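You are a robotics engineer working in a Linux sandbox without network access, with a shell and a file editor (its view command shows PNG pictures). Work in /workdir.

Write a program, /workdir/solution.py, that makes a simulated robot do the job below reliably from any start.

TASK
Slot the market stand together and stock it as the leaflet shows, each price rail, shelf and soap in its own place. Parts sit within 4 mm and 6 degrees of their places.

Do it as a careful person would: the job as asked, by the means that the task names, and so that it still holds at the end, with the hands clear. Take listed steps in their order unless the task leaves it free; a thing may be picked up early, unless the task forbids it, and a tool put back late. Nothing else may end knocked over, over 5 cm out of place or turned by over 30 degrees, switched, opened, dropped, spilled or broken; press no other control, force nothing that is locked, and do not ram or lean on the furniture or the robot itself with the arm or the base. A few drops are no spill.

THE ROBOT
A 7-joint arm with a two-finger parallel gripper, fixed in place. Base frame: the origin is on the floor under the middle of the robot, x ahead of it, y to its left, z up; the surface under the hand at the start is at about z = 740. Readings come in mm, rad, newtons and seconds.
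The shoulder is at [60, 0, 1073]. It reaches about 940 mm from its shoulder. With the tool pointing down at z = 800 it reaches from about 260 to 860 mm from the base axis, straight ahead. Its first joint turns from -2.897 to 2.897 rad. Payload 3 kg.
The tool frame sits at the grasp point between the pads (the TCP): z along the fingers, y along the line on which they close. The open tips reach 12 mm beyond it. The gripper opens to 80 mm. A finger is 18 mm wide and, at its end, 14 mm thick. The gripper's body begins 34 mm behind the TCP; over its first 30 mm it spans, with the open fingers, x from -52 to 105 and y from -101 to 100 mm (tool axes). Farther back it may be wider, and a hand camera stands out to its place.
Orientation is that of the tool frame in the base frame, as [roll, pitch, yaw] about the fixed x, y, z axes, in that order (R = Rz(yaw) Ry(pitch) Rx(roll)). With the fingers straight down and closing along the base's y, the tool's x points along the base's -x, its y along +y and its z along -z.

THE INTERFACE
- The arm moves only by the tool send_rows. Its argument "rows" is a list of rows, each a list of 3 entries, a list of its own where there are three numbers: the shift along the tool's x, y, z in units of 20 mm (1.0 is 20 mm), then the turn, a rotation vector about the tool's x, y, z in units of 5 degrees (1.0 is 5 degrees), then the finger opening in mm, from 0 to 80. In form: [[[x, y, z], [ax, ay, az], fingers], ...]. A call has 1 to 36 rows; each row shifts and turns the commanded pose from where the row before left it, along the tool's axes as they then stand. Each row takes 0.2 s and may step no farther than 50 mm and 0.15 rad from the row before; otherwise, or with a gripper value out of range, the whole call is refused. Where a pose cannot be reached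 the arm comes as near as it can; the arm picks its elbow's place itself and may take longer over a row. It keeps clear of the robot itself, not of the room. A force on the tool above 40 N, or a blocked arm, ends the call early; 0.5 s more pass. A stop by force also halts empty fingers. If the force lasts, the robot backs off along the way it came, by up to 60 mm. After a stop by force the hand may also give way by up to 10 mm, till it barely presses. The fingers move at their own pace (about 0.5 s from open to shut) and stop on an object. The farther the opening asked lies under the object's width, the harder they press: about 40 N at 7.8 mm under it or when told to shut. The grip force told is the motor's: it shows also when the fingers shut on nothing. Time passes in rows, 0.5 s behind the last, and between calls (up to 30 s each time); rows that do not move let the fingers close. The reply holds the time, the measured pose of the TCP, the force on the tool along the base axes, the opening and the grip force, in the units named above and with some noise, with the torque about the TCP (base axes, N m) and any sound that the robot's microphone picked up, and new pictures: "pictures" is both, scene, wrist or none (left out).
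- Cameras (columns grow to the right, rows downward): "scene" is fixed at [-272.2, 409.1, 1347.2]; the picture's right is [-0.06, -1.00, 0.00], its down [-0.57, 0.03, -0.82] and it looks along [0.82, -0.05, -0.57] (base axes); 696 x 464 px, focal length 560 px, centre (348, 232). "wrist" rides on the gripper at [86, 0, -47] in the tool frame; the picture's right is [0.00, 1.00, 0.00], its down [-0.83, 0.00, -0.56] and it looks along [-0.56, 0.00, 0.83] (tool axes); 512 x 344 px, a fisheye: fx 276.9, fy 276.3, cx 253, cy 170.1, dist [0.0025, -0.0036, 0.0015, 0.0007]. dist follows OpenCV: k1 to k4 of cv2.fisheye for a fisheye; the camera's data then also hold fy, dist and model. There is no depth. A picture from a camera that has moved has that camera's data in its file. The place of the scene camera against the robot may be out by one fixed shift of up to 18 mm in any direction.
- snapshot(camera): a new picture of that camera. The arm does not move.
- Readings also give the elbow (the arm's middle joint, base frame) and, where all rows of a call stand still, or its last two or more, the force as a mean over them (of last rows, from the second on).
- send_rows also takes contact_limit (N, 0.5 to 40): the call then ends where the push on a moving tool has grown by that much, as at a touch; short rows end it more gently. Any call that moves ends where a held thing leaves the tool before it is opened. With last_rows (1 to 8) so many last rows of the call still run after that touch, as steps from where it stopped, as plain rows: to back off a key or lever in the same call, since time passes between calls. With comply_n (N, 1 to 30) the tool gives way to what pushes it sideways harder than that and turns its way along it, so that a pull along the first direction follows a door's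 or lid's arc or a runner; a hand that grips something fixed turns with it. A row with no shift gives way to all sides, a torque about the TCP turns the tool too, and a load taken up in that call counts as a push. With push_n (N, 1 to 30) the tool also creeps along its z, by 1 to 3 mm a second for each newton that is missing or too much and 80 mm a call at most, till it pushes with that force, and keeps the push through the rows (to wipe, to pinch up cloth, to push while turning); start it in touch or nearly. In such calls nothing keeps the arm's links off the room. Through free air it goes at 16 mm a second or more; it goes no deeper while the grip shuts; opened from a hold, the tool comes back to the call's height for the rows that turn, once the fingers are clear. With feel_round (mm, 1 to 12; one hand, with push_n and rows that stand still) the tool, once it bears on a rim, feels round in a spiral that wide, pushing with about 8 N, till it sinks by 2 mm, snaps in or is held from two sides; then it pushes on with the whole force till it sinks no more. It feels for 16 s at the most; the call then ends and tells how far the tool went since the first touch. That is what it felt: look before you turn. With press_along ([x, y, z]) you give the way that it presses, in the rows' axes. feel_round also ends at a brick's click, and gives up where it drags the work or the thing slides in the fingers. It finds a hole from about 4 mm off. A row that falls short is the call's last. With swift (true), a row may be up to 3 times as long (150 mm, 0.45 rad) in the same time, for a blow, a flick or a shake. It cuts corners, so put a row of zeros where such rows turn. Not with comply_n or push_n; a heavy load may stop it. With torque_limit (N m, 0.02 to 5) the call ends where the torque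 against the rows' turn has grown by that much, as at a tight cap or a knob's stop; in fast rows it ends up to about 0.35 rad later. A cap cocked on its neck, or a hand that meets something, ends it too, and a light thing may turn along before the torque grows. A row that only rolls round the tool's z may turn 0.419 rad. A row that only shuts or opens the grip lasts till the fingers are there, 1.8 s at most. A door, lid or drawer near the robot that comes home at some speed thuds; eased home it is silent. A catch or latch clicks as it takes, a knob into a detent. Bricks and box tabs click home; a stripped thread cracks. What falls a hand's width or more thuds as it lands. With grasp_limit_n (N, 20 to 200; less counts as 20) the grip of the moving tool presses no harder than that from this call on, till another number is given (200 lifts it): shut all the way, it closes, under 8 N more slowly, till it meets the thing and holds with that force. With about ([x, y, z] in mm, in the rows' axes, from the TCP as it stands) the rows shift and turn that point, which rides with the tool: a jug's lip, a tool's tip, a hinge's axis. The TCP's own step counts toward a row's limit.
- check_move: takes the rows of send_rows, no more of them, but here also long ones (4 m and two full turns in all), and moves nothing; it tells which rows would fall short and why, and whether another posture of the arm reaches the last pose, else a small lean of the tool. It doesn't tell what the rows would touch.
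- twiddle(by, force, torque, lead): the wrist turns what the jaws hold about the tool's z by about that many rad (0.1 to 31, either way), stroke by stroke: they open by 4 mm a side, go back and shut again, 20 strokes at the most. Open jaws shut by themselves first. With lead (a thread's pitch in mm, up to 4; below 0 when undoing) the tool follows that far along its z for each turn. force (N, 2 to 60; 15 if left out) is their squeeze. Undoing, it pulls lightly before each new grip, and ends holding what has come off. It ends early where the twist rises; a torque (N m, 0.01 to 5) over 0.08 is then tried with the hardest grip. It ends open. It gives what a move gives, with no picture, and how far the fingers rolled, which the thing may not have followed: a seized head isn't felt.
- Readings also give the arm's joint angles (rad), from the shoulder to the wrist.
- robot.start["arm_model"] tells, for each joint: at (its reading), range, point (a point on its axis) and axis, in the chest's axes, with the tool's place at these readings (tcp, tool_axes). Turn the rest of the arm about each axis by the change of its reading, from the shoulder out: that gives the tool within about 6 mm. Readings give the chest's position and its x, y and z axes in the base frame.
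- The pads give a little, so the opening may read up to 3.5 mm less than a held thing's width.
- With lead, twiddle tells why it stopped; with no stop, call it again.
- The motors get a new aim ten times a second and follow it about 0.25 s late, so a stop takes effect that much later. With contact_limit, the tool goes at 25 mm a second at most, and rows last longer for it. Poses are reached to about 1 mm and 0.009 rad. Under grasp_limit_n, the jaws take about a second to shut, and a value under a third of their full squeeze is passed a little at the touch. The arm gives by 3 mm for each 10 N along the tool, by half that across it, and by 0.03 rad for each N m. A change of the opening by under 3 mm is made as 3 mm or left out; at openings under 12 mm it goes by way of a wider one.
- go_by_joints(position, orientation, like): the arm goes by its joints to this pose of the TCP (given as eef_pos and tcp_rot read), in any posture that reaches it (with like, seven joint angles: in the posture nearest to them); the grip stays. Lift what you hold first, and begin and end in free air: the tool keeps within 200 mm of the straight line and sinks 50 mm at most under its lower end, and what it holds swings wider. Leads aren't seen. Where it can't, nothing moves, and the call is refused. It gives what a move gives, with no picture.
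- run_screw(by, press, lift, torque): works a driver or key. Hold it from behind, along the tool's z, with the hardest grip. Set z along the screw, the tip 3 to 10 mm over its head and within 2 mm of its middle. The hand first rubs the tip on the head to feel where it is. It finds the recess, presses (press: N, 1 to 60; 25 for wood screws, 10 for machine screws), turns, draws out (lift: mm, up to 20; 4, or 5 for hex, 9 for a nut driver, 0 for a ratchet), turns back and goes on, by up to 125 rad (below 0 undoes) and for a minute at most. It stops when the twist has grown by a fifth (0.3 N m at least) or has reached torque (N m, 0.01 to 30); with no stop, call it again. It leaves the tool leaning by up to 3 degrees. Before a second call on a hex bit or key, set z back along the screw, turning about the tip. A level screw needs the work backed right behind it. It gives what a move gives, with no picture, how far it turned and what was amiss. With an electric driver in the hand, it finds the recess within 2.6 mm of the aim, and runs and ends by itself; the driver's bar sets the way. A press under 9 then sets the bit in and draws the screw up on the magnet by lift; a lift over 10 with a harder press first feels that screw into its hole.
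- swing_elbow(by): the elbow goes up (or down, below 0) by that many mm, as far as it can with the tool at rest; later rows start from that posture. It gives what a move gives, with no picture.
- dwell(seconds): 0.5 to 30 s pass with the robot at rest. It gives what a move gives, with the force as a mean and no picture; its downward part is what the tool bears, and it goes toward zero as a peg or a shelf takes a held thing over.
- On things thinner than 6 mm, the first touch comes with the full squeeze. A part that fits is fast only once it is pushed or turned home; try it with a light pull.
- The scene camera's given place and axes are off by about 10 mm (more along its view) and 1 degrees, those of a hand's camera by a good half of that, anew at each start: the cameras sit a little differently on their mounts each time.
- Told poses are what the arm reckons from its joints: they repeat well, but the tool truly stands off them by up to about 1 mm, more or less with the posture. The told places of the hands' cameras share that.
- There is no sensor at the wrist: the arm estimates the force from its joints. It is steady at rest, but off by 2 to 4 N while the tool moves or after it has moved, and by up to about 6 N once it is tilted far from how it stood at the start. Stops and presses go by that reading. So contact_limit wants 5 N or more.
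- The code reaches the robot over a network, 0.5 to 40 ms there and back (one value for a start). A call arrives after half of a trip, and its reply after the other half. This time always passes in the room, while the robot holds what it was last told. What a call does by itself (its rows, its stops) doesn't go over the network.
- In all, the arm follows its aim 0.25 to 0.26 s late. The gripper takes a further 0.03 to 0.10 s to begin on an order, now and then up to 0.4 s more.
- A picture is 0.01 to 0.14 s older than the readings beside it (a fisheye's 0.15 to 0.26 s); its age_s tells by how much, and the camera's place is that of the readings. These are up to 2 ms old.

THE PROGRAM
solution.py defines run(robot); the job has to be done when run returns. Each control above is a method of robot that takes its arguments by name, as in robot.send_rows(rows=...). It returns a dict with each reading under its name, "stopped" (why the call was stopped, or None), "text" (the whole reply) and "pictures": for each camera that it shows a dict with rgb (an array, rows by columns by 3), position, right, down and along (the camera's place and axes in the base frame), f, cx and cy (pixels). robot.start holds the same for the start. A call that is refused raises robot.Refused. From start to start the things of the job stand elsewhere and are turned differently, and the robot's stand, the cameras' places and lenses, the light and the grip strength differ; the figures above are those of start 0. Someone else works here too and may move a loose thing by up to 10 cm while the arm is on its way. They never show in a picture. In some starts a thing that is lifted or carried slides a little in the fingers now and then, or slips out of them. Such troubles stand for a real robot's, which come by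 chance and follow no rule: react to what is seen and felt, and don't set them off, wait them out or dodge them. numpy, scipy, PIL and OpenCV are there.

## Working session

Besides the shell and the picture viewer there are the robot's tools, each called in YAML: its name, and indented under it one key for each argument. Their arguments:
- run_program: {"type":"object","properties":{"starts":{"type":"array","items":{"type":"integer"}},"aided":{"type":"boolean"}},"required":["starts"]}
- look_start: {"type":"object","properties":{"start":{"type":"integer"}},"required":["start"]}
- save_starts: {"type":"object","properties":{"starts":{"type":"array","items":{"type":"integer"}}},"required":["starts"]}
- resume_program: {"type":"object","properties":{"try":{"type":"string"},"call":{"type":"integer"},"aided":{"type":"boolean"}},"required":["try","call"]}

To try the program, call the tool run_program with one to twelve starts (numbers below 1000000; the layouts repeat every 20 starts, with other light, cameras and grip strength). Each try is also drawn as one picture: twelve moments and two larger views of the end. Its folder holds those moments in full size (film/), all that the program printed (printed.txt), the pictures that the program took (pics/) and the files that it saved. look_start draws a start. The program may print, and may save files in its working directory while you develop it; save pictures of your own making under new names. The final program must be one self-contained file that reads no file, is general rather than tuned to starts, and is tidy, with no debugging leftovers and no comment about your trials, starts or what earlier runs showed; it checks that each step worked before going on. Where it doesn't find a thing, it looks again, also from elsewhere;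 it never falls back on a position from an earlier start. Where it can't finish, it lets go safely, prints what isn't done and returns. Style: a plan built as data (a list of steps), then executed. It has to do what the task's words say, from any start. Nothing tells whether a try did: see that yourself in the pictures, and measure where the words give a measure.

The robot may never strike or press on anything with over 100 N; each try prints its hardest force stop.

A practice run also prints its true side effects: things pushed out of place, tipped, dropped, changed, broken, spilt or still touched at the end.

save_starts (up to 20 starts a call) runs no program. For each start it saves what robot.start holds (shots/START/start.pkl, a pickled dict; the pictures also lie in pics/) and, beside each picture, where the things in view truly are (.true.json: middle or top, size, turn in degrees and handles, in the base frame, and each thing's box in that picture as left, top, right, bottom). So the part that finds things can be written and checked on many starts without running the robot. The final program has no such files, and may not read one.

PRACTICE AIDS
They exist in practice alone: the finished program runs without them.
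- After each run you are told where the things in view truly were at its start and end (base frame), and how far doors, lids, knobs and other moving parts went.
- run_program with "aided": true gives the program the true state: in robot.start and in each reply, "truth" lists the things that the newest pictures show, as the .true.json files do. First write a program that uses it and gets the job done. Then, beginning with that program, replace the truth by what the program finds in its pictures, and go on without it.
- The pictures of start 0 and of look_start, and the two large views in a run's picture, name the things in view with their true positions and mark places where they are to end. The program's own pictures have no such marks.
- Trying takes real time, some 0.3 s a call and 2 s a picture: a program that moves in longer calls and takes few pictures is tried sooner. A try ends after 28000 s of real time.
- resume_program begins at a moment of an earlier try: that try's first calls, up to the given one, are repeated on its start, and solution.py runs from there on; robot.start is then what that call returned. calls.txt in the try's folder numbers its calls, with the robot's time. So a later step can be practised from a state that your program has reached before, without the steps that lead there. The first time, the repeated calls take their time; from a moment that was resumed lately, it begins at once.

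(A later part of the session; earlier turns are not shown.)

```bash
cd /workdir; cat src/e_arm.py src/f_bench.py
```

```text
# ---------------------------------------------------------------- the arm

SHOULDER = np.array([60.0, 0.0, 1073.0])
DOWN = pose(pitch=180)
CAMERA_AT, CAMERA_DIP = np.array([86.0, 0.0, -47.0]), 55.8
FINGER_TIP = 12.0


def hand_pose(point, heading, lean=0.0):
    """The tool at a point, its camera facing along `heading`, its body leaning to the camera's side."""
    return pose(*point, yaw=heading, pitch=-lean) @ DOWN


def bearing_of(point):
    return float(np.degrees(np.arctan2(point[1] - SHOULDER[1], point[0] - SHOULDER[0])))


def toward_robot(T, step=90):
    """A thing's pose, turned by steps until its y axis points most nearly away from the robot."""
    return T @ pose(yaw=step * np.round(wrap(bearing_of(T[:3, 3]) - 90 - yaw_of(T)) / step))


def reach_margin(T):
    """How far a tool pose lies within the arm's reach and its wrist's turn, in mm or degrees."""
    x, y, z = apply(inv(T), SHOULDER) + [0, 0, 207]
    stretch = np.hypot(np.hypot(x, y) - 88, z)
    spin = wrap(np.degrees(np.arctan2(y, x)) - 45)
    return float(min(715 - stretch, stretch - 235, 158 - abs(spin)))


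def to_polar(T):
    """Radius, bearing and height, the heading against the bearing, pitch and roll."""
    roll, pitch, yaw = Rotation.from_matrix((T @ DOWN)[:3, :3]).as_euler("xyz", degrees=True)
    bearing = bearing_of(T[:3, 3])
    radius = np.linalg.norm((T[:3, 3] - SHOULDER)[:2])
    return np.array([radius, bearing, T[2, 3], wrap(yaw - bearing - 45) + 45, pitch, roll])


def from_polar(radius, bearing, z, spin, pitch, roll):
    return pose(*SHOULDER[:2], 0, bearing) @ pose(radius, 0, z, spin, pitch, roll) @ DOWN


def within_reach(polar):
    """The same polar pose, drawn in or pushed out until the arm reaches it."""
    polar = polar.copy()
    while reach_margin(from_polar(*polar)) < 3 and abs(polar[0] - 550) > 10:
        polar[0] += 8 * np.sign(550 - polar[0])
    return polar


def sweep(a, b, step):
    """Tool poses from one polar pose to another, round the robot."""
    change = abs(b - a)
    length = np.linalg.norm([change[0], np.radians(change[1]) * max(a[0], b[0]), change[2]])
    turn = np.linalg.norm([abs(b[1] + b[3] - a[1] - a[3]), change[4], change[5]])
    count = int(max(length / step, turn / (step / 5))) + 1
    return [from_polar(*within_reach(polar)) for polar in np.linspace(a, b, count + 1)[1:-1]] + [from_polar(*b)]


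def nearest_reached(T):
    return from_polar(*within_reach(to_polar(T)))


class Trouble(Exception):
    """Something didn't go as planned."""


class Arm:
    def __init__(self, robot):
        self.robot, self.reading, self.opening = robot, robot.start, 80.0
        self.least_opening = -np.inf      # below this the fingers have lost what they held

    @property
    def tool(self):
        return pose(*self.reading["eef_pos"], *np.degrees(self.reading["tcp_rot"])[::-1])

    @property
    def empty(self):
        return self.reading["opening"] < self.least_opening

    def follow(self, poses, pause=0, **limits):
        """Pass through the poses, one row each; False if something stopped the arm."""
        poses = [self.tool, *poses]
        steps = [untwist(inv(a) @ b) for a, b in zip(poses, poses[1:])] + [np.zeros(6)] * pause
        rows = [[(s[:3] / 20).tolist(), (np.degrees(s[3:]) / 5).tolist(), float(self.opening)] for s in steps]
        for first in range(0, len(rows), 36):
            try:
                self.reading = self.robot.send_rows(rows=rows[first:first + 36], pictures="none", **limits)
            except self.robot.Refused as refusal:
                raise Trouble(f"a move was refused: {refusal}") from refusal
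            if self.empty:
                raise Trouble("it has slipped out of the fingers")
            if self.reading["stopped"]:
                return False
        return True

    def line(self, goal, step=25.0, pause=1, **limits):
        start = self.tool
        count = int(max(gap(start, goal) / step, turn_between(start, goal) / 6)) + 1
        return self.follow([between(start, goal, (i + 1) / count) for i in range(count)], pause, **limits)

    def settle(self, goal):
        """Go to a pose nearby and take up what the joints leave over."""
        for _ in range(4):
            if gap(self.tool, goal) < 0.25 and turn_between(self.tool, goal) < 0.1 or not self.line(goal):
                break

    def feel(self, goal, step=2.0, force=8.0):
        """Go slowly until something is touched; True if nothing was."""
        return self.line(goal, step, 0, contact_limit=force)

    def feel_round(self):
        """Press down gently and circle until what is held sinks in."""
        self.follow([], 3, push_n=12, feel_round=4, press_along=(-UP @ self.tool[:3, :3]).tolist())

    def rise(self, height, step=12.0):
        return self.line(nearest_reached(raised(self.tool, height)), step)

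    def grip(self, opening, force=200.0):
        """Move the fingers; gives the opening that they reach."""
        self.opening, self.least_opening = opening, -np.inf
        self.follow([], 1, grasp_limit_n=force)
        self.follow([], 3)
        return self.reading["opening"]


# ---------------------------------------------------------------- the table and what stands on it

TABLE = 740.0
REST_HEIGHT = {"panel": RACK_FLOOR, "rail": RACK_FLOOR, "sign": RACK_FLOOR, "shelf": 14.0, "leaflet": 45.0}
LEAST_SCORE = {"base": 1.0, "shelf": 0.7, "rail": 0.55, "sign": 0.55}
KIT = ["panel pair", "sign", *(f"{ware} rail" for ware in POCKETS), "candle shelf", "soap shelf", "tin shelf",
       *(f"{colour} soap" for colour in SOAPS), *["candle"] * 2, *["tin"] * 3]
RESTING = spread_of(4, 4, 0.3, 0.1, 0.1, 4)
ASTRAY = spread_of(14, 14, 0, 0, 0, 4)
GOODS_TOP = 46.0
RACKS = {"pair": block(90, 200, 20), "rail": block(240, 30, 12), "sign": block(240, 30, 12), "shelf": block(124, 80, 13)}


class Bench:
    """What is known of the table, and the looks and moves that rest on that."""

    def __init__(self, robot):
        self.robot, self.arm = robot, Arm(robot)
        self.mount, self.scene_mount, self.table = np.zeros(6), np.zeros(6), TABLE
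        self.tint = self.outline = self.base = self.panel_rack = None
        self.things, self.missing = [], list(KIT)
        self.held = self.hold = self.grasp = None     # the thing in the hand, its pose in the tool frame, the grip

    def besides(self, *these):
        return [thing for thing in self.things if thing not in these and thing is not self.held]

    def on_table(self, spots, margin=-25.0):
        return (spots @ self.outline.equations[:, :2].T + self.outline.equations[:, 2]).max(-1) < -margin

    def room(self, shape, T, *but, floor=0.0):
        """The room between a shape at T and the table or anything on it."""
        return min(shape.lowest(T) - self.table - floor, clearance(shape, T, self.besides(*but)))

    def hand_room(self, tool, floor=0.0):
        room = self.room(hand_shape(round(self.arm.reading["opening"])), tool, floor=floor)
        return min(room, self.room(self.held.shape, tool @ self.hold, floor=floor)) if self.held else room

    def travel(self, goal):
        """Go to a tool pose by the lowest way that keeps clear of everything, also of moved goods."""
        a, b = to_polar(self.arm.tool), to_polar(goal)
        first, last = ((min(18.0, self.hand_room(T)) - 1, 0.0) for T in (self.arm.tool, goal))
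        cruise = 20.0, GOODS_TOP
        ways = [([a, b], [min(first, last) if gap(self.arm.tool, goal) < 90 else cruise])]
        for rise, inward in itertools.product((0, 30, 60, 100, 150, 220), (0, 70)):
            tops = [within_reach(np.r_[end[0] - inward, end[1], max(a[2], b[2]) + rise, end[3:]]) for end in (a, b)]
            ways.append(([a, *tops, b], [first, cruise, last]))
        best = -np.inf
        for corners, needs in ways:
            legs = [sweep(p, q, 30.0) for p, q in zip(corners, corners[1:])]
            spare = min(self.hand_room(T, floor) - need for leg, (need, floor) in zip(legs, needs) for T in leg)
            if spare > best:
                best, path = spare, [T for leg in legs for T in leg + leg[-1:]]
            if spare >= 0:
                break
        if not self.arm.follow(path):
            raise Trouble(f"the arm was {self.arm.reading['stopped']}")

    def scene(self, shot=None):
        view = View(shot or self.robot.snapshot(camera="scene")["pictures"]["scene"], self.scene_mount, self.arm.tool)
        classify(view, table_tint([view]))
        return view

    def picture(self):
        self.arm.follow([], 2)
        shot = self.robot.snapshot(camera="wrist")["pictures"]["wrist"]
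        view = View(shot, self.mount, self.arm.tool, self.arm.reading["opening"])
        if self.tint is not None:
            classify(view, self.tint)
        return view

    def look_at(self, point, turn=0.0, dip=65.0, distance=280.0):
        """Take a picture of a point, from the robot's side or `turn` degrees round from it."""
        for flatter, farther, share in sorted(itertools.product((0, 10, -10, 20), (0, 50, 110), (1, 0.5, 0)),
                                              key=lambda c: abs(c[0]) * 4 + c[1] - 150 * c[2]):
            heading = bearing_of(point) + turn * share
            T = hand_pose((0, 0, 0), heading, CAMERA_DIP - dip + flatter)
            eye = apply(pose(*point, heading, dip - flatter), (-distance - farther, 0, 0))
            T = shifted(T, eye - apply(T, CAMERA_AT))
            if reach_margin(T) > 0 and self.hand_room(T) > 20:
                self.travel(T)
                break
        return self.picture()

    def look_down(self, radius, bearing):
        """A picture from high above the table."""
        self.travel(from_polar(*within_reach(np.array([radius, bearing, TABLE + 350, 0, 14, 0]))))
        return self.picture()

    def rest(self, kind):
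        family = kind.split()[-1]
        return pose(z=self.table + REST_HEIGHT.get(family, 0.0), roll=60.0 if family == "leaflet" else 0.0)

    def candidates(self, kind, views, lost=None, margin=-25.0):
        corners = self.outline.points[self.outline.vertices]
        rest, low, high = self.rest(kind), corners.min(0) + margin, corners.max(0) - margin
        if lost:
            rest, low, high = pose(z=lost.T[2, 3]), lost.T[:2, 3] - 135, lost.T[:2, 3] + 135
        found = search(views, SHAPES[kind], rest, low, high, lambda spots: self.on_table(spots, margin))
        return [(score, T) for score, T in found if score > LEAST_SCORE.get(kind.split()[-1], 0.4)]

    def spot(self, kind, views, lost=None):
        """The pose of a thing that is none of the known ones, or that of a lost thing; else None."""
        shape, others, best = SHAPES[kind], self.besides(lost), (0.0, None)
        solid = [t for t in others if t.family != "rack" or kind.split()[-1] not in REST_HEIGHT]
        for score, T in self.candidates(kind, views, lost):
            racks = self.rack_of(kind, T) if T[2, 3] > self.table + 2 else []
            fit = fit_widely(views, shape, T, RESTING, ASTRAY * (shape.radius > 50), others + racks)
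            if fit.share > 0.7 and fit.good and clearance(shape, fit.T, solid) > -2.5 and score + fit.share > best[0]:
                best = score + fit.share, fit.T
        return best[1]

    def survey(self):
        """Look the table over, calibrate the hand camera and find everything."""
        scene = self.scene(self.robot.start["pictures"]["scene"])
        spots = scene.on_level(np.argwhere(bluish(scene.smooth))[:, ::-1], TABLE) - SHOULDER
        spots = spots[np.linalg.norm(spots[:, :2], axis=1) < 850]
        bearing = np.mean(np.percentile(np.degrees(np.arctan2(spots[:, 1], spots[:, 0])), (1, 99))) if len(spots) else 0
        self.arm.line(raised(self.arm.tool, TABLE + 350 - self.arm.tool[2, 3]))
        views = []
        for turns in ((30, 0, -30), (-60, 60), (90, -90)):
            views += [self.look_down(540, bearing + turn) for turn in turns]
            self.learn_table(views)
            found = [(score * sum(fit.merit for fit in base_fits(views, T, 0) if fit.share > 0.7), T)
                     for score, T in self.candidates("base", views)]
            merit, T = max(found, key=lambda entry: entry[0], default=(0, None))
            if merit > 80:
                break
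        else:
            raise Trouble("the base is nowhere to be seen")
        views = self.calibrate_on(T, views)
        self.learn_table(views)
        self.find_kit(views)
        align(scene, self.things, self.base.middle)
        return views

    def learn_table(self, views):
        self.tint, spots = table_tint(views), []
        for view in views:
            classify(view, self.tint)
            bare = cv2.erode((view.classes["table"] > 0.8).astype(np.uint8), np.ones((5, 5)))
            spots.append(view.on_level(np.argwhere(bare)[::5, ::-1], self.table)[:, :2])
        spots = np.vstack(spots)
        spots = spots[np.linalg.norm(spots - SHOULDER[:2], axis=1) < 1150]
        if len(spots) < 100:
            raise Trouble("the table is nowhere to be seen")
        self.outline = ConvexHull(spots)

    def calibrate_on(self, T, views):
        """Calibrate the camera on the base, whose height is felt with the fingertips."""
        top = apply(T, (0, 0, 20))
        views = views + [self.look_at(top, *how, 300) for how in ((-75, 66), (0, 50), (85, 66), (0, 72))]
        self.arm.grip(0)
        self.travel(hand_pose(top + 45 * UP, bearing_of(top)))
        if self.arm.feel(raised(self.arm.tool, -70), 1.5, 6.0):
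            raise Trouble("the base isn't where it was seen")
        self.table = self.arm.tool[2, 3] - FINGER_TIP - 20
        self.arm.line(raised(self.arm.tool, 40))
        self.arm.grip(80)
        for stage in range(3):
            fits = base_fits(views, T, stage)
            clear = [(view, fit.T) for view, fit in zip(views, fits) if fit.share > 0.8 and fit.count > 100]
            if len(clear) < 2:
                raise Trouble("the base doesn't show clearly")
            T = calibrate(*zip(*clear), self.table, 0.2)[0]
        self.base = Thing("base", SHAPES["base"], T, np.eye(4))
        self.things.append(self.base)
        return views

    def find_kit(self, views):
        """Find the missing parts in the views, or else from elsewhere."""
        bearing = bearing_of(self.base.middle)
        for radius, turn in [(None, 0), *itertools.product((400, 720), (35, 5, -25))]:
            views = views if radius is None else [self.look_down(radius, bearing + turn)]
            for kind in list(self.missing) if views else []:
                T = self.spot(kind, views)
                if T is not None:
                    self.missing.remove(kind)
                    self.add(kind, T)
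            if not self.missing:
                break

    def rack_of(self, kind, T):
        family = kind.split()[-1]
        return [Thing("rack", RACKS[family], upright(T, self.table))] if family in RACKS else []

    def add(self, kind, T):
        """Note a thing and the rack that it rests in."""
        self.things += self.rack_of(kind, T)
        if kind == "panel pair":
            self.panel_rack = self.things[-1]
            self.things += [Thing("panel", SHAPES["panel"], T @ pose(x, 0, RACK_FLOOR))
                            for x in (-PANEL_PITCH / 2, PANEL_PITCH / 2)]
        else:
            self.things.append(Thing(kind, SHAPES[kind], toward_robot(T, 180)))

    def read_leaflet(self, views):
        """The wares from the lowest tier up, and the soaps from left to right."""
        shape, bearing = SHAPES["leaflet"], bearing_of(self.base.middle)
        leaflet = Thing("leaflet", shape, None)
        for turn in (0, 15, -15, 30, -30):
            readings = []
            for _, T in self.candidates("leaflet", views, margin=-80.0):
                fit = fit_edges(views, shape, T, spread_of(8, 4, 6, 1, 3, 3), about=T @ pose(*shape.middle[:2]))
                readings.append((*read_plan(views, fit.T), fit.T))
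            quality, wares, soaps, T = max(readings, key=lambda reading: reading[0], default=(0,) * 4)
            if quality > 0.4:
                leaflet.T = T
                self.things = [*self.besides(leaflet), leaflet]
            if quality > 0.6:
                return wares, soaps
            ahead = apply(pose(*SHOULDER[:2], self.table + 45, bearing + turn), (880, 0, 0))
            views = [self.look_at(T[:3, 3] if quality > 0.4 else ahead, turn, 48, 280 if quality > 0.4 else 400)]
        raise Trouble("the leaflet can't be read")


def base_fits(views, T, stage):
    """The base as each view alone shows it; each stage of the calibration allows less slack."""
    slack, reaches = ((1.0, (16, 12, 8, 4, 2, 2)), (0.4, (8, 4, 3, 2, 2)), (0.1, (4, 3, 2, 2)))[stage]
    return [fit_edges([view], SHAPES["base"], T, slack * spread_of(15, 15, 15, 2, 2, 3), (), reaches, slack=12.0)
            for view in views]


def read_plan(views, T):
    """The order of the tiers and of the soaps that best fits the leaflet's view from above."""
    @cache
    def shown(colour, x, tier):
        dot = apply(T, level(oblong(x, RISERS[tier] + TAB_AT, 12, 3) * PLAN_SCALE, 0))
        hits, count = np.sum([np.sum(sample(view, colour, dot), -1) for view in views], 0)
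        return hits / max(count, 1)

    def quality(wares, soaps):
        dots = {"tin": ["yellow"] * 3, "candle": ["lilac"] * 2, "soap": soaps}
        return min(np.mean([shown(colour, x, tier) for colour, x in zip(dots[ware], POCKETS[ware])])
                   for tier, ware in enumerate(wares))

    return max((quality(wares, soaps), wares, soaps)
               for wares in itertools.permutations(POCKETS) for soaps in itertools.permutations(SOAPS))
```

```bash
cd /workdir; cat src/g_grips.py src/h_hand.py
```

```text
# ---------------------------------------------------------------- the plan and the grips

# How far above its seat a part is clear of it.
ENTRY = {"panel": 15.0, "rail": 34.0, "sign": 36.0, "shelf": 8.0, "candle": 4.0, "soap": 4.0, "tin": 4.0}
GOODS = ("candle", "soap", "tin")
LOOSE = (*GOODS, "sign")              # what can stand on the bare table


@dataclass(eq=False)
class Step:
    kind: str
    place: str
    seat: np.ndarray                  # in the base's frame
    guides: tuple                     # the parts that form the seat
    thing: Thing = None


def make_plan(wares, soaps):
    """The leaflet's steps, for the wares from the lowest tier up and the soaps from left to right."""
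    tiers = {ware: (name, pose(0, y, GROOVE_FLOOR + z))
             for ware, name, y, z in zip(wares, ("lowest", "middle", "top"), RISERS, TREADS)}
    plan = [Step("panel", f"{side} groove", pose(x, 0, GROOVE_FLOOR), ("base",))
            for side, x in (("left", -GROOVE_X), ("right", GROOVE_X))]
    plan += [Step(f"{ware} rail", f"{name} slots", tier @ pose(0, SLOT_AT, -RAIL_HEIGHT), ("panel",))
             for ware, (name, tier) in tiers.items()]
    plan += [Step(f"{ware} shelf", f"{name} tabs", tier @ pose(0, TAB_AT), ("panel", f"{ware} rail"))
             for ware, (name, tier) in tiers.items()]
    plan += [Step("sign", "posts", pose(0, POST_SLOT_Y, GROOVE_FLOOR + POST_SLOT_FLOOR - SIGN_NOTCH), ("panel",))]
    goods = {"candle": ["candle"] * 2, "soap": [f"{colour} soap" for colour in soaps], "tin": ["tin"] * 3}
    for ware, kinds in goods.items():
        name, tier = tiers[ware]
        plan += [Step(kind, f"pocket {i + 1} of the {name} shelf", tier @ pose(x, TAB_AT, POCKET_FLOOR),
                      (f"{ware} shelf",)) for i, (kind, x) in enumerate(zip(kinds, POCKETS[ware]))]
    return plan


@dataclass
class Grip:
    T: np.ndarray                     # the tool's pose in the part's frame
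    width: float
    opening: float                    # before the grip and after it
    cost: float = 0.0
    force: float = 200.0


@cache
def grips_for(kind):
    family = kind.split()[-1]
    if family == "panel":
        grips = [Grip(hand_pose((0, y + TAB_AT, z - 3), 90, lean), 6, 26, (131 - z) / 20 + lean / 20)
                 for y, z in zip(RISERS, TREADS) for lean in (20, 28, 35, 42)]
        panel = [Thing(kind, SHAPES[kind], np.eye(4))]
        return [grip for grip in grips if clearance(hand_shape(26), grip.T, panel) > 6]
    if family == "rail":
        return [Grip(hand_pose((x, 0, RAIL_HEIGHT - 5), heading), 6, 18) for x, heading in ((-37, 0), (37, 180))]
    if family == "sign":
        return [Grip(hand_pose((side * x, 0, z), 90 + 90 * side, lean), 6, 18, lean / 10)
                for side in (-1, 1) for x, z, lean in ((37, 71, 0), (44, 72, 20), (50, 72, 35))]
    if kind == "candle shelf":
        return [Grip(hand_pose((x, 0, FINGER_TIP + 2), heading), 50, 62) for x, heading in ((-37, 0), (37, 180))]
    if family == "shelf":
        y, wall, opening = (-20.9, 8.3, 20) if kind == "tin shelf" else (-18.0, 14.1, 22)
        return [Grip(hand_pose((0, y, POCKET_FLOOR + FINGER_TIP + 0.6), heading), wall, opening) for heading in (0, 180)]
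    width, _, height = SHAPES[kind].high - SHAPES[kind].low
    z = max(height - 6, 20.5)
    grips = [Grip(hand_pose((0, 0, z), 90, lean), width, width + 8, abs(lean - 15) / 10, 25) for lean in (0, 8, 15, 22)]
    if family == "soap":
        grips += [Grip(hand_pose((0, 0, z), 0, lean), 20, 30, 2, 25) for lean in (0, 15)]
    return grips


def turns_of(thing):
    """The turns about the upright that leave a thing looking the same."""
    if thing.shape.round:
        return range(0, 360, 15)
    return (0, 180) if thing.family in ("soap", "shelf") else (0,)


def hand_cost(bench, grip, T, lift, *but, least=2.5):
    """How awkward a grip is on a part at T that comes or goes straight up; infinite if it can't be had."""
    tool = T @ grip.T
    reach = min(reach_margin(tool), reach_margin(raised(tool, lift)))
    if reach < 0:
        return np.inf
    cost = 15 / (reach + 4)
    for dz in (0, 6, 20, 45):
        room = bench.room(hand_shape(round(grip.opening)), raised(tool, dz), *but)
        if room < least:
            return np.inf
        cost += 8 / (room + 1)
    return cost


def ways_to_take(bench, thing, *but):
    """Triples of cost, grip and the thing's pose, best first."""
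    poses = [thing.T @ pose(yaw=turn) for turn in turns_of(thing)]
    ways = [(grip.cost + hand_cost(bench, grip, T, 30, thing, *but), grip, T)
            for grip in grips_for(thing.kind) for T in poses]
    return sorted((way for way in ways if way[0] < np.inf), key=lambda way: way[0])


def best_way(bench, thing, goal, *but):
    """The best grip, and pose of the thing, with which it can be taken and also put at the goal; or None."""
    lift = ENTRY[thing.family] + 10
    put = {id(grip): hand_cost(bench, grip, goal, lift, thing, *but, least=1.0) for grip in grips_for(thing.kind)}
    ways = [(cost + put[id(grip)], grip, T) for cost, grip, T in ways_to_take(bench, thing, *but)]
    return min((way for way in ways if way[0] < np.inf), key=lambda way: way[0], default=None)


def reachable(kind, T, margin):
    lift = ENTRY[kind.split()[-1]] + 10
    return any(min(reach_margin(T @ grip.T), reach_margin(raised(T @ grip.T, lift))) > margin
               for grip in grips_for(kind))


def hook_poses(tip):
    """Tool poses that lean toward the robot, with the fingers' lowest edge at the origin of `tip`."""
    poses = [hand_pose((0, 0, 0), heading, lean) for heading, lean in ((-90, -20), (-90, -30), (-90, -40), (90, 15))]
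    return [tip @ shifted(T, -min(apply(T, [(-9, 0, FINGER_TIP), (9, 0, FINGER_TIP)]), key=lambda p: p[2]))
            for T in poses]


# ---------------------------------------------------------------- measuring, taking and putting

NUDGES = ((0, 0), (0, 0), (4, 0), (-4, 0))


class Handler(Bench):
    """Takes parts and puts them down, by eye and by feel."""

    def stand(self):
        return [thing for thing in self.besides() if thing.seat is not None]

    def loose(self, *but):
        return [thing for thing in self.besides(*but) if thing.family in LOOSE and thing.seat is None]

    def fit_stand(self, views, parts, sigma, span=np.zeros(6)):
        shape = joined([(part.shape, part.seat) for part in parts])
        held = [Thing("held", self.held.shape, views[-1].tool @ self.hold)] if self.held else []
        return fit_widely(views, shape, self.base.T, sigma, span, self.besides(*parts) + held)

    def move_stand(self, T):
        for part in self.stand():
            part.T = T @ part.seat

    def measure_stand(self, views):
        """Note where the stand is now; look for it if it has been moved."""
        fit = self.fit_stand(views, self.stand(), RESTING * [0.6, 0.6, 1, 1, 1, 0.3])
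        if fit.share < 0.75:
            fit = self.fit_stand(views, self.stand(), RESTING, ASTRAY)
        if not fit.good:
            views = [self.look_at(self.base.middle, turn, 60, 380) for turn in (-30, 30)]
            shape = joined([(part.shape, part.seat) for part in self.stand()])
            known, near = self.base.T, self.base.T[:2, 3]
            for _, T in search(views, shape, pose(z=self.table), near - 135, near + 135, self.on_table):
                self.move_stand(turned_like(T, known))
                fit = self.fit_stand(views, self.stand(), RESTING, ASTRAY)
                if fit.good:
                    break
            else:
                self.move_stand(known)
                raise Trouble("the stand can't be made out")
        self.move_stand(upright(fit.T, self.table))

    def measure(self, thing, views, span=ASTRAY):
        """Note where a thing at rest is now; False if the views don't show it there."""
        fit = fit_widely(views, thing.shape, thing.T, RESTING, span, self.besides(thing))
        if fit.good and fit.share > 0.7:
            thing.T = fit.T
            return True
        return False

    def measure_hold(self, view):
        """Note how the held part sits between the fingers, where it may have slid or swung."""
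        sigma = spread_of(1.5, 0.3, 1.5, 1.0 if self.held.family == "shelf" else 0.2, 1.5, 0.2)
        hand = Thing("hand", hand_shape(round(view.opening)), np.eye(4))
        fit = fit_widely([view.from_tool(), self.scene().from_tool()], self.held.shape, self.hold, sigma,
                         spread_of(12, 0, 12, 0, 10, 0), [hand], np.eye(4))
        if fit.good:
            self.hold = fit.T

    def find_again(self, thing):
        """Look for a thing round where it was last known; if it isn't there, note it as missing."""
        for turn, dip in ((0, 75), (60, 60), (-60, 60)):
            T = self.spot(thing.kind, [self.look_at(thing.middle, turn, dip, 330)], thing)
            if T is not None:
                thing.T = T if thing.family == "panel" else turned_like(T, thing.T)
                return
        self.things.remove(thing)
        self.missing.append(thing.kind)

    def take(self, thing, grip, T):
        """Look at a thing from just above it, grip it and lift it."""
        thing.T, views = T, []
        for height, opening in ((85, 80), (32, grip.opening)):
            self.arm.grip(opening)
            self.travel(nearest_reached(raised(thing.T @ grip.T, height)))
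            views.append(self.picture())
            if not self.measure(thing, views, ASTRAY * (len(views) == 1)):
                self.find_again(thing)
                raise Trouble(f"the {thing.kind} isn't where it was")
        goal = thing.T @ grip.T
        self.arm.line(raised(goal, 24))
        if not self.arm.feel(goal, 3.0) and gap(self.arm.tool, goal) > 2.5:
            raise Trouble(f"the fingers met something on their way to the {thing.kind}")
        self.arm.settle(goal)
        if not -4.5 < self.arm.grip(0, grip.force) - grip.width < 2.5:
            self.arm.grip(grip.opening)
            raise Trouble(f"the fingers missed the {thing.kind}")
        slide = (inv(goal) @ self.arm.tool)[:3, 3] * [1, 0, 1]
        self.held, self.hold, self.grasp = thing, inv(grip.T @ pose(*slide)), grip
        self.arm.least_opening = grip.width / 2
        if not self.arm.rise(30, 6.0):
            raise Trouble(f"the {thing.kind} didn't come up")

    def lower(self, goal, entry):
        """Feel the held part down to the pose `goal`, from `entry` above it; True once it is there."""
        tool = goal @ inv(self.hold)
        if gap(self.arm.tool, tool) > entry + 20:
            self.travel(raised(tool, entry + 8))
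        self.arm.settle(raised(tool, entry + 2))
        self.arm.feel(raised(tool, -4), 1.5)
        if self.arm.tool[2, 3] - tool[2, 3] > 1.8:
            self.arm.feel_round()
        return self.arm.tool[2, 3] - tool[2, 3] < max(2.8, min(entry / 3, 6.0))

    def let_go(self):
        self.arm.rise(0.7)
        thing, self.held = self.held, None
        thing.T = self.arm.tool @ self.hold
        self.arm.grip(self.grasp.opening)
        self.arm.rise(35)

    def insert(self, step):
        """Bring the held part over its seat, measure both, and feel it home."""
        entry = ENTRY[self.held.family]
        guides = [part for part in self.stand() if part.kind in step.guides]
        for height, nudge in [(50, None), *((8, nudge) for nudge in NUDGES)]:
            self.travel(nearest_reached(raised(self.base.T @ step.seat, entry + height) @ inv(self.hold)))
            view = self.picture()
            self.measure_hold(view)
            self.measure_stand([view])
            if nudge:
                fit = self.fit_stand([view], guides, spread_of(1, 1, 0.3, 0.1, 0.1, 0.3))
                goal = (fit.T if fit.good else self.base.T) @ step.seat
                if self.lower(goal @ pose(*nudge), entry):
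                    return self.let_go()
                self.arm.rise(entry + 8 - (self.arm.tool @ self.hold - goal)[2, 3], 6.0)
        raise Trouble(f"the {step.kind} doesn't go in")

    def set_down(self, spot):
        """Stand the held part on the table or in its rack."""
        thing = self.held
        self.travel(nearest_reached(raised(spot, 60) @ inv(self.hold)))
        self.measure_hold(self.picture())
        self.lower(spot, 18.0 if 2 < spot[2, 3] - self.table < 8 else 4.0)
        self.let_go()
        thing.T = upright(thing.T, spot[2, 3])

    def sits(self, thing, views):
        """Whether the views show a part in its seat; if not, note where they show it."""
        fit = fit_widely(views, thing.shape, thing.T, spread_of(3, 3, 3, 3, 3, 3), np.zeros(6), self.besides(thing))
        off = untwist(inv(thing.T) @ fit.T) * [1, 1, 1, 1, 1, not thing.shape.round]
        if fit.good and np.linalg.norm(off[:3]) < 3 and np.linalg.norm(off[3:]) < np.radians(4.5):
            return True
        thing.T, thing.seat = fit.T, None
        return False

    def drag(self, thing, tip, opening, distance):
        """Hook the fingers in at `tip`, a pose on the thing, and draw it that far toward the robot."""
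        pull = -distance * tip[:3, 1]
        grips = [Grip(T, 0, opening) for T in hook_poses(np.eye(4))]
        costs = [hand_cost(self, grip, tip, 25, least=-1.0) for grip in grips]
        if min(costs) == np.inf:
            raise Trouble(f"the {thing.kind} is out of reach")
        goal = tip @ grips[int(np.argmin(costs))].T
        self.arm.grip(opening)
        self.travel(raised(goal, 25))
        self.arm.settle(raised(goal, 18))
        if not self.arm.feel(goal, 1.0, 6.0):
            self.arm.rise(1.2)
        self.arm.feel(shifted(self.arm.tool, pull), 3.0, 25.0)
        self.arm.line(shifted(self.arm.tool, 3 * tip[:3, 1] + 35 * UP), 8.0)
        self.arm.grip(80)
```

```bash
cd /workdir; cat src/i_job.py; cat dev/hook.py dev/build.py dev/show.py dev/state.py dev/ed.py
```

```text
# ---------------------------------------------------------------- doing the job


class Builder(Handler):
    """Carries out the plan, and makes way where a part can't go to its seat as things stand."""

    def __init__(self, robot):
        super().__init__(robot)
        self.plan = []

    def needed_space(self, thing):
        """The stand as it will be, and the hand where the parts still to come will have it."""
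        parts, hands = [], []
        for step in self.plan:
            parts.append(Thing(step.kind, SHAPES[step.kind], self.base.T @ step.seat))
            if step.thing is None and parts[-1].family not in LOOSE:
                starts = [other.T for other in self.besides(thing) if other.kind == step.kind]
                hands += [Thing("hand", hand_shape(30), T @ grip.T)
                          for T in (parts[-1].T, *starts) for grip in grips_for(step.kind)]
        return parts, hands

    def free_spots(self, thing, avoid):
        """Poses with room for a thing on the panels' empty rack or the bare table, the near and roomy ones first."""
        others = [*self.besides(thing), *avoid]
        on_rack = [self.panel_rack.T @ pose(0, y, 20, turn) for y in (0, -30, 30, -55, 55) for turn in (90, -90)]
        on_rack = [T for T in on_rack if clearance(thing.shape, T, [t for t in others if t is not self.panel_rack]) > 14]
        points = np.vstack([apply(other.T, other.shape.skin) for other in others])
        taken = cKDTree(points[points[:, 2] < self.table + thing.shape.high[2] + 10, :2])
        spots = lattice((*self.base.T[:2, 3] - 520, -180), (*self.base.T[:2, 3] + 520, 160), 20)
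        spots = spots[self.on_table(spots[:, :2], 25) & (np.linalg.norm(spots[:, :2] - SHOULDER[:2], axis=1) < 900)]
        poses = turned_to(pose(z=self.table), spots)
        foot = lattice(thing.shape.low * [1, 1, 0], thing.shape.high * [1, 1, 0], 25)
        feet = apply_each(poses, foot)[..., :2]
        room = taken.query(feet, distance_upper_bound=50)[0].min(1).clip(max=50) * self.on_table(feet, 15).all(1)
        cost = np.linalg.norm(spots[:, :2] - thing.T[:2, 3], axis=1) - 8 * room
        return [*on_rack * (thing.kind == "sign"), *poses[room > 14][np.argsort(cost[room > 14])]]

    def set_aside(self, thing, keep_clear=()):
        """Stand a thing on a free spot of the table from which it can go to its seat."""
        step = next(step for step in self.plan if step.kind == thing.kind and step.thing is None)
        parts, hands = self.needed_space(thing)
        ways = ways_to_take(self, thing)[:6]
        for spot in self.free_spots(thing, [*hands, *keep_clear]):
            for _, grip, T in ways:
                if hand_cost(self, grip, spot, 30, thing, least=4.0) < np.inf:
                    way = best_way(self, Thing(thing.kind, thing.shape, spot), self.base.T @ step.seat, thing)
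                    if way and clearance(hand_shape(round(way[1].opening)), way[2] @ way[1].T, parts) > 8:
                        self.take(thing, grip, T)
                        return self.set_down(spot)
        raise Trouble(f"the {thing.kind} can't be set aside")

    def draw_shelf_nearer(self, shelf):
        """Slide a shelf along its bars until the hand can reach down on it."""
        if not self.measure(shelf, [self.look_at(shelf.middle)]):
            self.find_again(shelf)
        T, others = toward_robot(shelf.T), [thing for thing in self.besides(shelf) if thing.family != "rack"]
        distance = 5
        while (not reachable(shelf.kind, T @ pose(y=-distance), 14)
               and clearance(shelf.shape, T @ pose(y=-distance - 5), others) > 5 and distance < 110):
            distance += 5
        pocket = min(POCKETS[shelf.kind.split()[0]], key=abs)
        self.drag(shelf, T @ pose(pocket, -3, POCKET_FLOOR + 0.5), 0, distance + 6)
        shelf.T = T @ pose(y=-distance)

    def place_base(self):
        """Choose the stand's front, and draw the base nearer if a seat is out of reach."""
        def pull_needed(T):
            along = toward_robot(T)[:3, 1]
            return next((d for d in range(0, 70, 5) if all(
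                reachable(step.kind, shifted(T, -d * along) @ step.seat, 10) for step in self.plan)), 70)

        def cost(T):
            aside = abs(wrap(yaw_of(T) + 90 - bearing_of(T[:3, 3])))
            blocked = sum(min(hand_cost(self, grip, T @ step.seat, 30, *self.loose(), least=1.0)
                              for grip in grips_for(step.kind)) == np.inf for step in self.plan)
            return aside / 5 + pull_needed(T) + 5 * blocked + 500 * (aside > 115)

        self.move_stand(min((self.base.T @ pose(yaw=turn) for turn in (0, 180)), key=cost))
        distance = pull_needed(self.base.T)
        if distance:
            T = toward_robot(self.base.T)
            after = Thing("base", self.base.shape, shifted(self.base.T, -distance * T[:3, 1]))
            for thing in self.loose():
                if clearance(thing.shape, thing.T, [after]) < 8:
                    self.set_aside(thing, [after])
            self.measure_stand([self.look_at(self.base.middle)])
            T = toward_robot(self.base.T)
            depth = apply(inv(T) @ self.base.T, self.base.shape.skin)[:, 1].max()
            self.drag(self.base, T @ pose(0, depth + 13, 9), 80, distance + 7)
            self.move_stand(shifted(self.base.T, -distance * T[:3, 1]))
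            self.measure_stand([self.look_at(self.base.middle)])

    def make_way(self, thing, goal):
        """Do something about a thing that can't be taken to its seat as it stands."""
        if thing.family == "shelf" and not reachable(thing.kind, toward_robot(thing.T), 4):
            return self.draw_shelf_nearer(thing)
        if thing.family in GOODS and ways_to_take(self, thing):
            return self.set_aside(thing)
        loose = self.loose(thing)
        way = best_way(self, thing, goal, *loose) or next(iter(ways_to_take(self, thing, *loose)), None)
        if way:
            hands = [Thing("hand", hand_shape(round(way[1].opening)), T @ way[1].T) for T in (way[2], goal)]
            for other in sorted(loose, key=lambda other: clearance(other.shape, other.T, hands))[:1]:
                return self.set_aside(other, hands)
        raise Trouble(f"the {thing.kind} can't be reached")

    def attempt(self, step):
        """Put a step's part in its seat, or do the next thing that this needs."""
        if step.kind in self.missing:
            self.find_kit([])
        goal = self.base.T @ step.seat
        things = [thing for thing in self.things if thing.kind == step.kind and thing.seat is None]
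        if not things:
            raise Trouble(f"no {step.kind} is to be seen")
        ways = [(*way, thing) for thing in things for way in [best_way(self, thing, goal)] if way]
        if not ways:
            return self.make_way(things[0], goal)
        _, grip, T, thing = min(ways, key=lambda way: way[0])
        self.take(thing, grip, T)
        self.insert(step)
        step.thing, thing.seat, thing.T = thing, step.seat, self.base.T @ step.seat
        self.arm.grip(80)
        self.check([step], [self.look_at(thing.middle, 25, 55, 260)])

    def check(self, steps, views):
        """Take back the steps whose parts the views don't show in their seats."""
        self.measure_stand(views)
        for step in steps:
            if not self.sits(step.thing, views):
                print(f"The {step.kind} doesn't sit right.")
                step.thing = None

    def recover(self):
        """Get the hand free after trouble, and see where its part has gone."""
        thing = self.held
        if thing and not self.arm.empty:
            self.arm.rise(20, 6.0)
            self.set_down(thing.T)
        elif thing:
            self.held, thing.T = None, upright(self.arm.tool @ self.hold, self.table)
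            self.arm.grip(self.grasp.opening)
            self.arm.rise(40)
            self.arm.grip(80)
            self.find_again(thing)
        else:
            self.arm.rise(40)

    def carry_out(self):
        """Do the first step that isn't done, until all are and a last look confirms it."""
        troubled, tries = False, {step: 0 for step in self.plan}
        while troubled or any(step.thing is None for step in self.plan):
            step = next((step for step in self.plan if step.thing is None), self.plan[-1])
            tries[step] += 1
            if tries[step] > 14:
                raise Trouble(f"the {step.kind} can't be put in place")
            try:
                if troubled:
                    self.recover()
                    troubled = False
                else:
                    self.attempt(step)
                if all(step.thing for step in self.plan):
                    self.check(self.plan, [self.look_at(self.base.middle + 90 * UP, turn, 55, 330) for turn in (-25, 25)])
            except Trouble as trouble:
                print(f"{step.kind}: {trouble}")
                troubled = True

    def withdraw(self):
        """Set down what is still held, and take the hand clear."""
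        if self.held and not self.arm.empty:
            self.arm.feel(raised(self.arm.tool, self.table - self.arm.tool[2, 3]), 4.0, 6.0)
        self.held = None
        self.arm.grip(min(80.0, self.arm.reading["opening"] + 12))
        self.arm.rise(60)
        self.travel(from_polar(450, to_polar(self.arm.tool)[1], TABLE + 380, 0, 0, 0))


def run(robot):
    builder = Builder(robot)
    try:
        builder.plan = make_plan(*builder.read_leaflet(builder.survey()))
        builder.place_base()
        builder.carry_out()
    except Trouble as trouble:
        print(f"Giving up: {trouble}")
    with suppress(Trouble):
        builder.withdraw()
    undone = [f"{step.kind} ({step.place})" for step in builder.plan if step.thing is None]
    if builder.plan and not undone:
        print("The stand is built and stocked.")
    else:
        print("Not done:", ", ".join(undone) or "the whole stand")


# ======== dev hook (not in the final program)
import pickle, time, traceback, functools, io
np.set_printoptions(precision=2, suppress=True, linewidth=200)
_LOG = {'views': [], 'fits': [], 'calls': []}
_OUT = io.StringIO(); _B = [None]; _DEPTH = [0]; _BRIEF = []
def P(*a):
    t = _B[0].arm.reading.get('time_s', 0) if _B[0] else 0
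    print(f'[{len(_LOG["calls"])} {t:.0f}s]' + ' ' * _DEPTH[0], *a, file=_OUT)
def _d(T): return np.r_[T[:3, 3], Rotation.from_matrix(T[:3, :3]).as_euler('xyz', degrees=True)]
def _short(a):
    if isinstance(a, (Thing, Step)): return a.kind
    if isinstance(a, Grip): return 'grip' + str(_d(a.T @ DOWN).round())
    if isinstance(a, np.ndarray) and a.shape == (4, 4): return str(_d(a).round(1))
    if isinstance(a, View): return f'v{a.n}'
    if isinstance(a, (list, tuple)): return '[' + ','.join(_short(x) for x in a[:8]) + ']'
    return str(a)
def _trace(cls, name):
    f = getattr(cls, name)
    @functools.wraps(f)
    def g(self, *a, **k):
        P(name, *map(_short, a)); _DEPTH[0] += 1
        try: r = f(self, *a, **k)
        finally: _DEPTH[0] -= 1
        if r is not None: P(' ->', name, _short(r))
        return r
    setattr(cls, name, g)
for _n in TRACE:
    if hasattr(Builder, _n): _trace(Builder, _n)
_fit = fit_widely
def fit_widely(views, shape, T, sigma, span, others=(), about=None):
    r = _fit(views, shape, T, sigma, span, others, about)
    if _B[0].plan or len(shape.boxes) == 1 and not shape.paint:
        name = next((n for n, s in SHAPES.items() if s is shape), 'stand')
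        hand = np.allclose(views[0].tool, np.eye(4))
        piv = pivot_of(shape, T) if about is None else about; D = inv(piv) @ r.T @ inv(T) @ piv
        P(f'fit#{len(_LOG["fits"])}', name, 'HELD' if hand else '', _short(views), f'share {r.share:.2f} n {r.count} moved', _d(D).round(1))
        _LOG['fits'].append(dict(name=name, views=[v.n for v in views], hand=hand, T0=T, T=r.T, sigma=sigma, span=span, k=dict(about=about), share=r.share, D=_d(D),
                                 shape=(shape.boxes, shape.edges.astype(np.float32)) if name == 'stand' else None, others=[(o.kind, o.T.copy(), o.shape.boxes) for o in others]))
    return r
_scene = Bench.scene
def _scene2(self, shot=None):
    v = _scene(self, shot); v.n = len(_LOG['views']); _LOG['views'].append((shot or self.robot.shot, v.tool, v.opening, len(_LOG['calls']))); return v
Bench.scene = _scene2
_round = Arm.feel_round
def _round2(self):
    t0 = self.tool; s0 = self.reading['time_s']; _round(self)
    P('ROUND', (self.tool - t0)[:3, 3].round(1), 'rot', round(turn_between(self.tool, t0), 1), f"{self.reading['time_s'] - s0:.0f}s", str(self.reading['stopped'])[17:70])
Arm.feel_round = _round2
_pic = Bench.picture
def _picture(self):
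    v = _pic(self); v.n = len(_LOG['views']); _LOG['views'].append((self.robot.shot, v.tool, v.opening, len(_LOG['calls']))); return v
Bench.picture = _picture
_feel = Arm.feel
def _feel2(self, goal, *a, **k):
    t0 = self.tool; r = _feel(self, goal, *a, **k)
    P('feel free' if r else 'feel TOUCH', 'end-goal', (self.tool[:3, 3] - goal[:3, 3]).round(1), 'F', self.reading['force']); return r
Arm.feel = _feel2
_grip = Arm.grip
def _grip2(self, *a, **k):
    r = _grip(self, *a, **k)
    if a[0] == 0: P('grip', a, '->', r, self.reading['finger_force'], 'F', self.reading['force'])
    return r
Arm.grip = _grip2
class _Proxy:
    def __init__(s, r): s.r = r; s.start = r.start; s.Refused = r.Refused
    def __getattr__(s, n):
        def call(**k):
            r = getattr(s.r, n)(**k)
            _LOG['calls'].append((n, k, {x: y for x, y in r.items() if x != 'pictures'}))
            if n == 'snapshot':
                s.shot = dict(r['pictures'][k['camera']])
            else:
                txt = r.get('text', '')
                if r.get('stopped') and 'contact_limit' not in k and 'feel_round' not in k or 'out of reach' in txt or 'sound' in txt.lower() or 'heard' in txt.lower():
                    P('!!', r.get('stopped'), '|', ' '.join(l for l in txt.splitlines() if any(w in l.lower() for w in ('reach', 'sound', 'heard', 'stop')))[:300])
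            return r
        return call
_init = Builder.__init__
def _init2(self, robot): _init(self, robot); _B[0] = self
Builder.__init__ = _init2
_print = print
def print(*a, **k):
    if 'file' in k: return _print(*a, **k)
    P('PRINT', *a); _BRIEF.append(f'[{len(_LOG["calls"])}] ' + ' '.join(map(str, a)))
_place = Builder.place_base
def _place2(self):
    _LOG['survey'] = [(t.kind, t.T.copy(), t.seat, t.shape.boxes if t.kind == 'rack' else None) for t in self.things]; P('missing', self.missing); _place(self)
Builder.place_base = _place2
_run = run
def run(robot):
    t0 = time.time()
    try: _run(_Proxy(robot))
    except Exception:
        P(traceback.format_exc()); _BRIEF.append(traceback.format_exc()[-500:])
    b = _B[0]
    _LOG.update(scene_mount=b.scene_mount, mount=b.mount, tint=b.tint, table=b.table, things=[(t.kind, t.T, t.seat, t.shape.boxes if t.kind == 'rack' else None) for t in b.things], outline=b.outline and b.outline.points[b.outline.vertices], scene=robot.start['pictures']['scene'])
    pickle.dump(_LOG, open('log.pkl', 'wb')); open('trace.txt', 'w').write(_OUT.getvalue())
    _print('\n'.join(_BRIEF)[-900:]); _print(f'done {sum(s.thing is not None for s in b.plan)}/17 calls {len(_LOG["calls"])} pics {len(_LOG["views"])} real {time.time() - t0:.0f}s')
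import glob,sys
src=''.join(open(f).read() for f in sorted(glob.glob('/workdir/src/*.py')))
if 'final' not in sys.argv:
    src+='\nTRACE='+repr('survey find_kit read_leaflet place_base attempt take insert sits lower set_aside set_down drag draw_shelf_nearer make_way find_again recover inspect press_home right_up'.split())+'\n'+open('/workdir/dev/hook.py').read()
    for a in sys.argv[1:]: src+='\n'+open(a).read()
open('/workdir/solution.py','w').write(src.rstrip()+'\n')
compile(src,'solution.py','exec'); print(len(src.splitlines()),'lines')
"""python dev/show.py RUN [fN | vN | fN:x0,y0,x1,y1]... -> v/show.png   (fN/gN: first/last view's overlay of fit N; vN: plain view)"""
import sys,glob,pickle
sys.path.insert(0,'/workdir/dev')
from core import *
class Log:
    def __init__(s,run):
        s.dir=sorted(glob.glob(f'/workdir/runs/{run}*'))[0]; s.L=pickle.load(open(s.dir+'/log.pkl','rb')); s.mount=s.L['mount']; s._v={}
    def view(s,n):
        if n not in s._v:
            shot,tool,op,call=s.L['views'][n]; w=shot.get('model')=='fisheye'; v=View(shot,s.mount if w else s.L['scene_mount'],tool,op); classify(v,s.L['tint'] if w else table_tint([v])); v.n=n; s._v[n]=v
        return s._v[n]
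    def fit(s,n):
        f=s.L['fits'][n]
        shape=SHAPES[f['name']] if f['name']!='stand' else Shape(f['shape'][0],f['shape'][1].astype(float))
        views=[s.view(i).from_tool() if f['hand'] else s.view(i) for i in f['views']]
        others=[Thing(k,Shape(b,np.zeros((0,6,3))),T) for k,T,b in f['others']]
        return f,shape,views,others
if __name__=='__main__':
    G=Log(sys.argv[1]); ims=[]; cols=2; sc=2
    for a in sys.argv[2:]:
        if a.startswith('c='): cols=int(a[2:]); continue
        if a.startswith('s='): sc=int(a[2:]); continue
        crop=None
        if ':' in a: a,c=a.split(':'); crop=[int(x) for x in c.split(',')]
        if a[0]=='v': im=overlay(G.view(int(a[1:])),[],sc=sc,crop=crop)
        else:
            f,shape,views,others=G.fit(int(a[1:])); im=overlay(views[0 if a[0]=='f' else -1],[(shape,f['T'],others)],sc=sc,crop=crop)
        cv2.putText(im,a,(5,20),0,0.7,(0,255,255),2); ims.append(im)
    mont(ims,'/workdir/v/show.png',min(cols,len(ims)),1)
"""Rebuild a Builder from a run's final log."""
import sys; sys.path.insert(0,'/workdir/dev')
from show import *
class R: start={'eef_pos':[400,300,1000],'tcp_rot':[np.pi,0,np.pi],'opening':80}
def rebuild(G):
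    b=Builder(R); L=G.L; b.table=L['table']; b.tint=L['tint']; b.mount=G.mount; b.outline=ConvexHull(L['outline'])
    prev=None
    for k,T,seat in L['things']:
        if k=='rack':
            sh={'panel':block(90,200,20),'rail':block(240,30,12),'sign':block(240,30,12),'shelf':block(124,80,13)}[prev]
        else: sh=SHAPES[k]; prev=k.split()[-1]
        b.things.append(Thing(k,sh,T,seat))
    b.base=b.things[0]; b.plan=make_plan(('tin','soap','candle'),SOAPS)
    for s in b.plan:
        for t in b.things:
            if t.kind==s.kind and t.seat is not None and np.allclose(t.seat,s.seat): s.thing=t
    return b
def plot(b,extra=(),name='/workdir/v/show.png'):
    im=np.full((900,900,3),255,np.uint8); c=b.base.T[:2,3]
    def px(p): return np.c_[450-(p[:,1]-c[1])*.75,450-(p[:,0]-c[0])*.75].astype(np.int32)
    cv2.polylines(im,[px(b.outline.points[b.outline.vertices])],True,(200,100,0),1)
    cv2.circle(im,tuple(px(SHOULDER[None])[0]),int(804*.75),(0,200,0),1)
    for t,col in [(t,(0,0,0)) for t in b.things]+[(t,(0,0,255)) for t in extra]:
        for u in px(apply(t.T,t.shape.skin)): cv2.circle(im,tuple(u),0,col,-1)
        if t.kind not in('rack','hand'): cv2.putText(im,t.kind,tuple(px(t.middle[None])[0]),0,0.4,(255,0,0),1)
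    cv2.imwrite(name,im)
def sub(f,a,b,n=1):
    f='/workdir/'+f; s=open(f).read(); assert s.count(a)>=1,(f,a); open(f,'w').write(s.replace(a,b,n))
def cut(f,a,b,new):
    """replace from the start of a up to (not including) b; b None = end of file"""
    f='/workdir/'+f; s=open(f).read(); i=s.index(a); j=len(s) if b is None else s.index(b,i+1); open(f,'w').write(s[:i]+new+s[j:])
```

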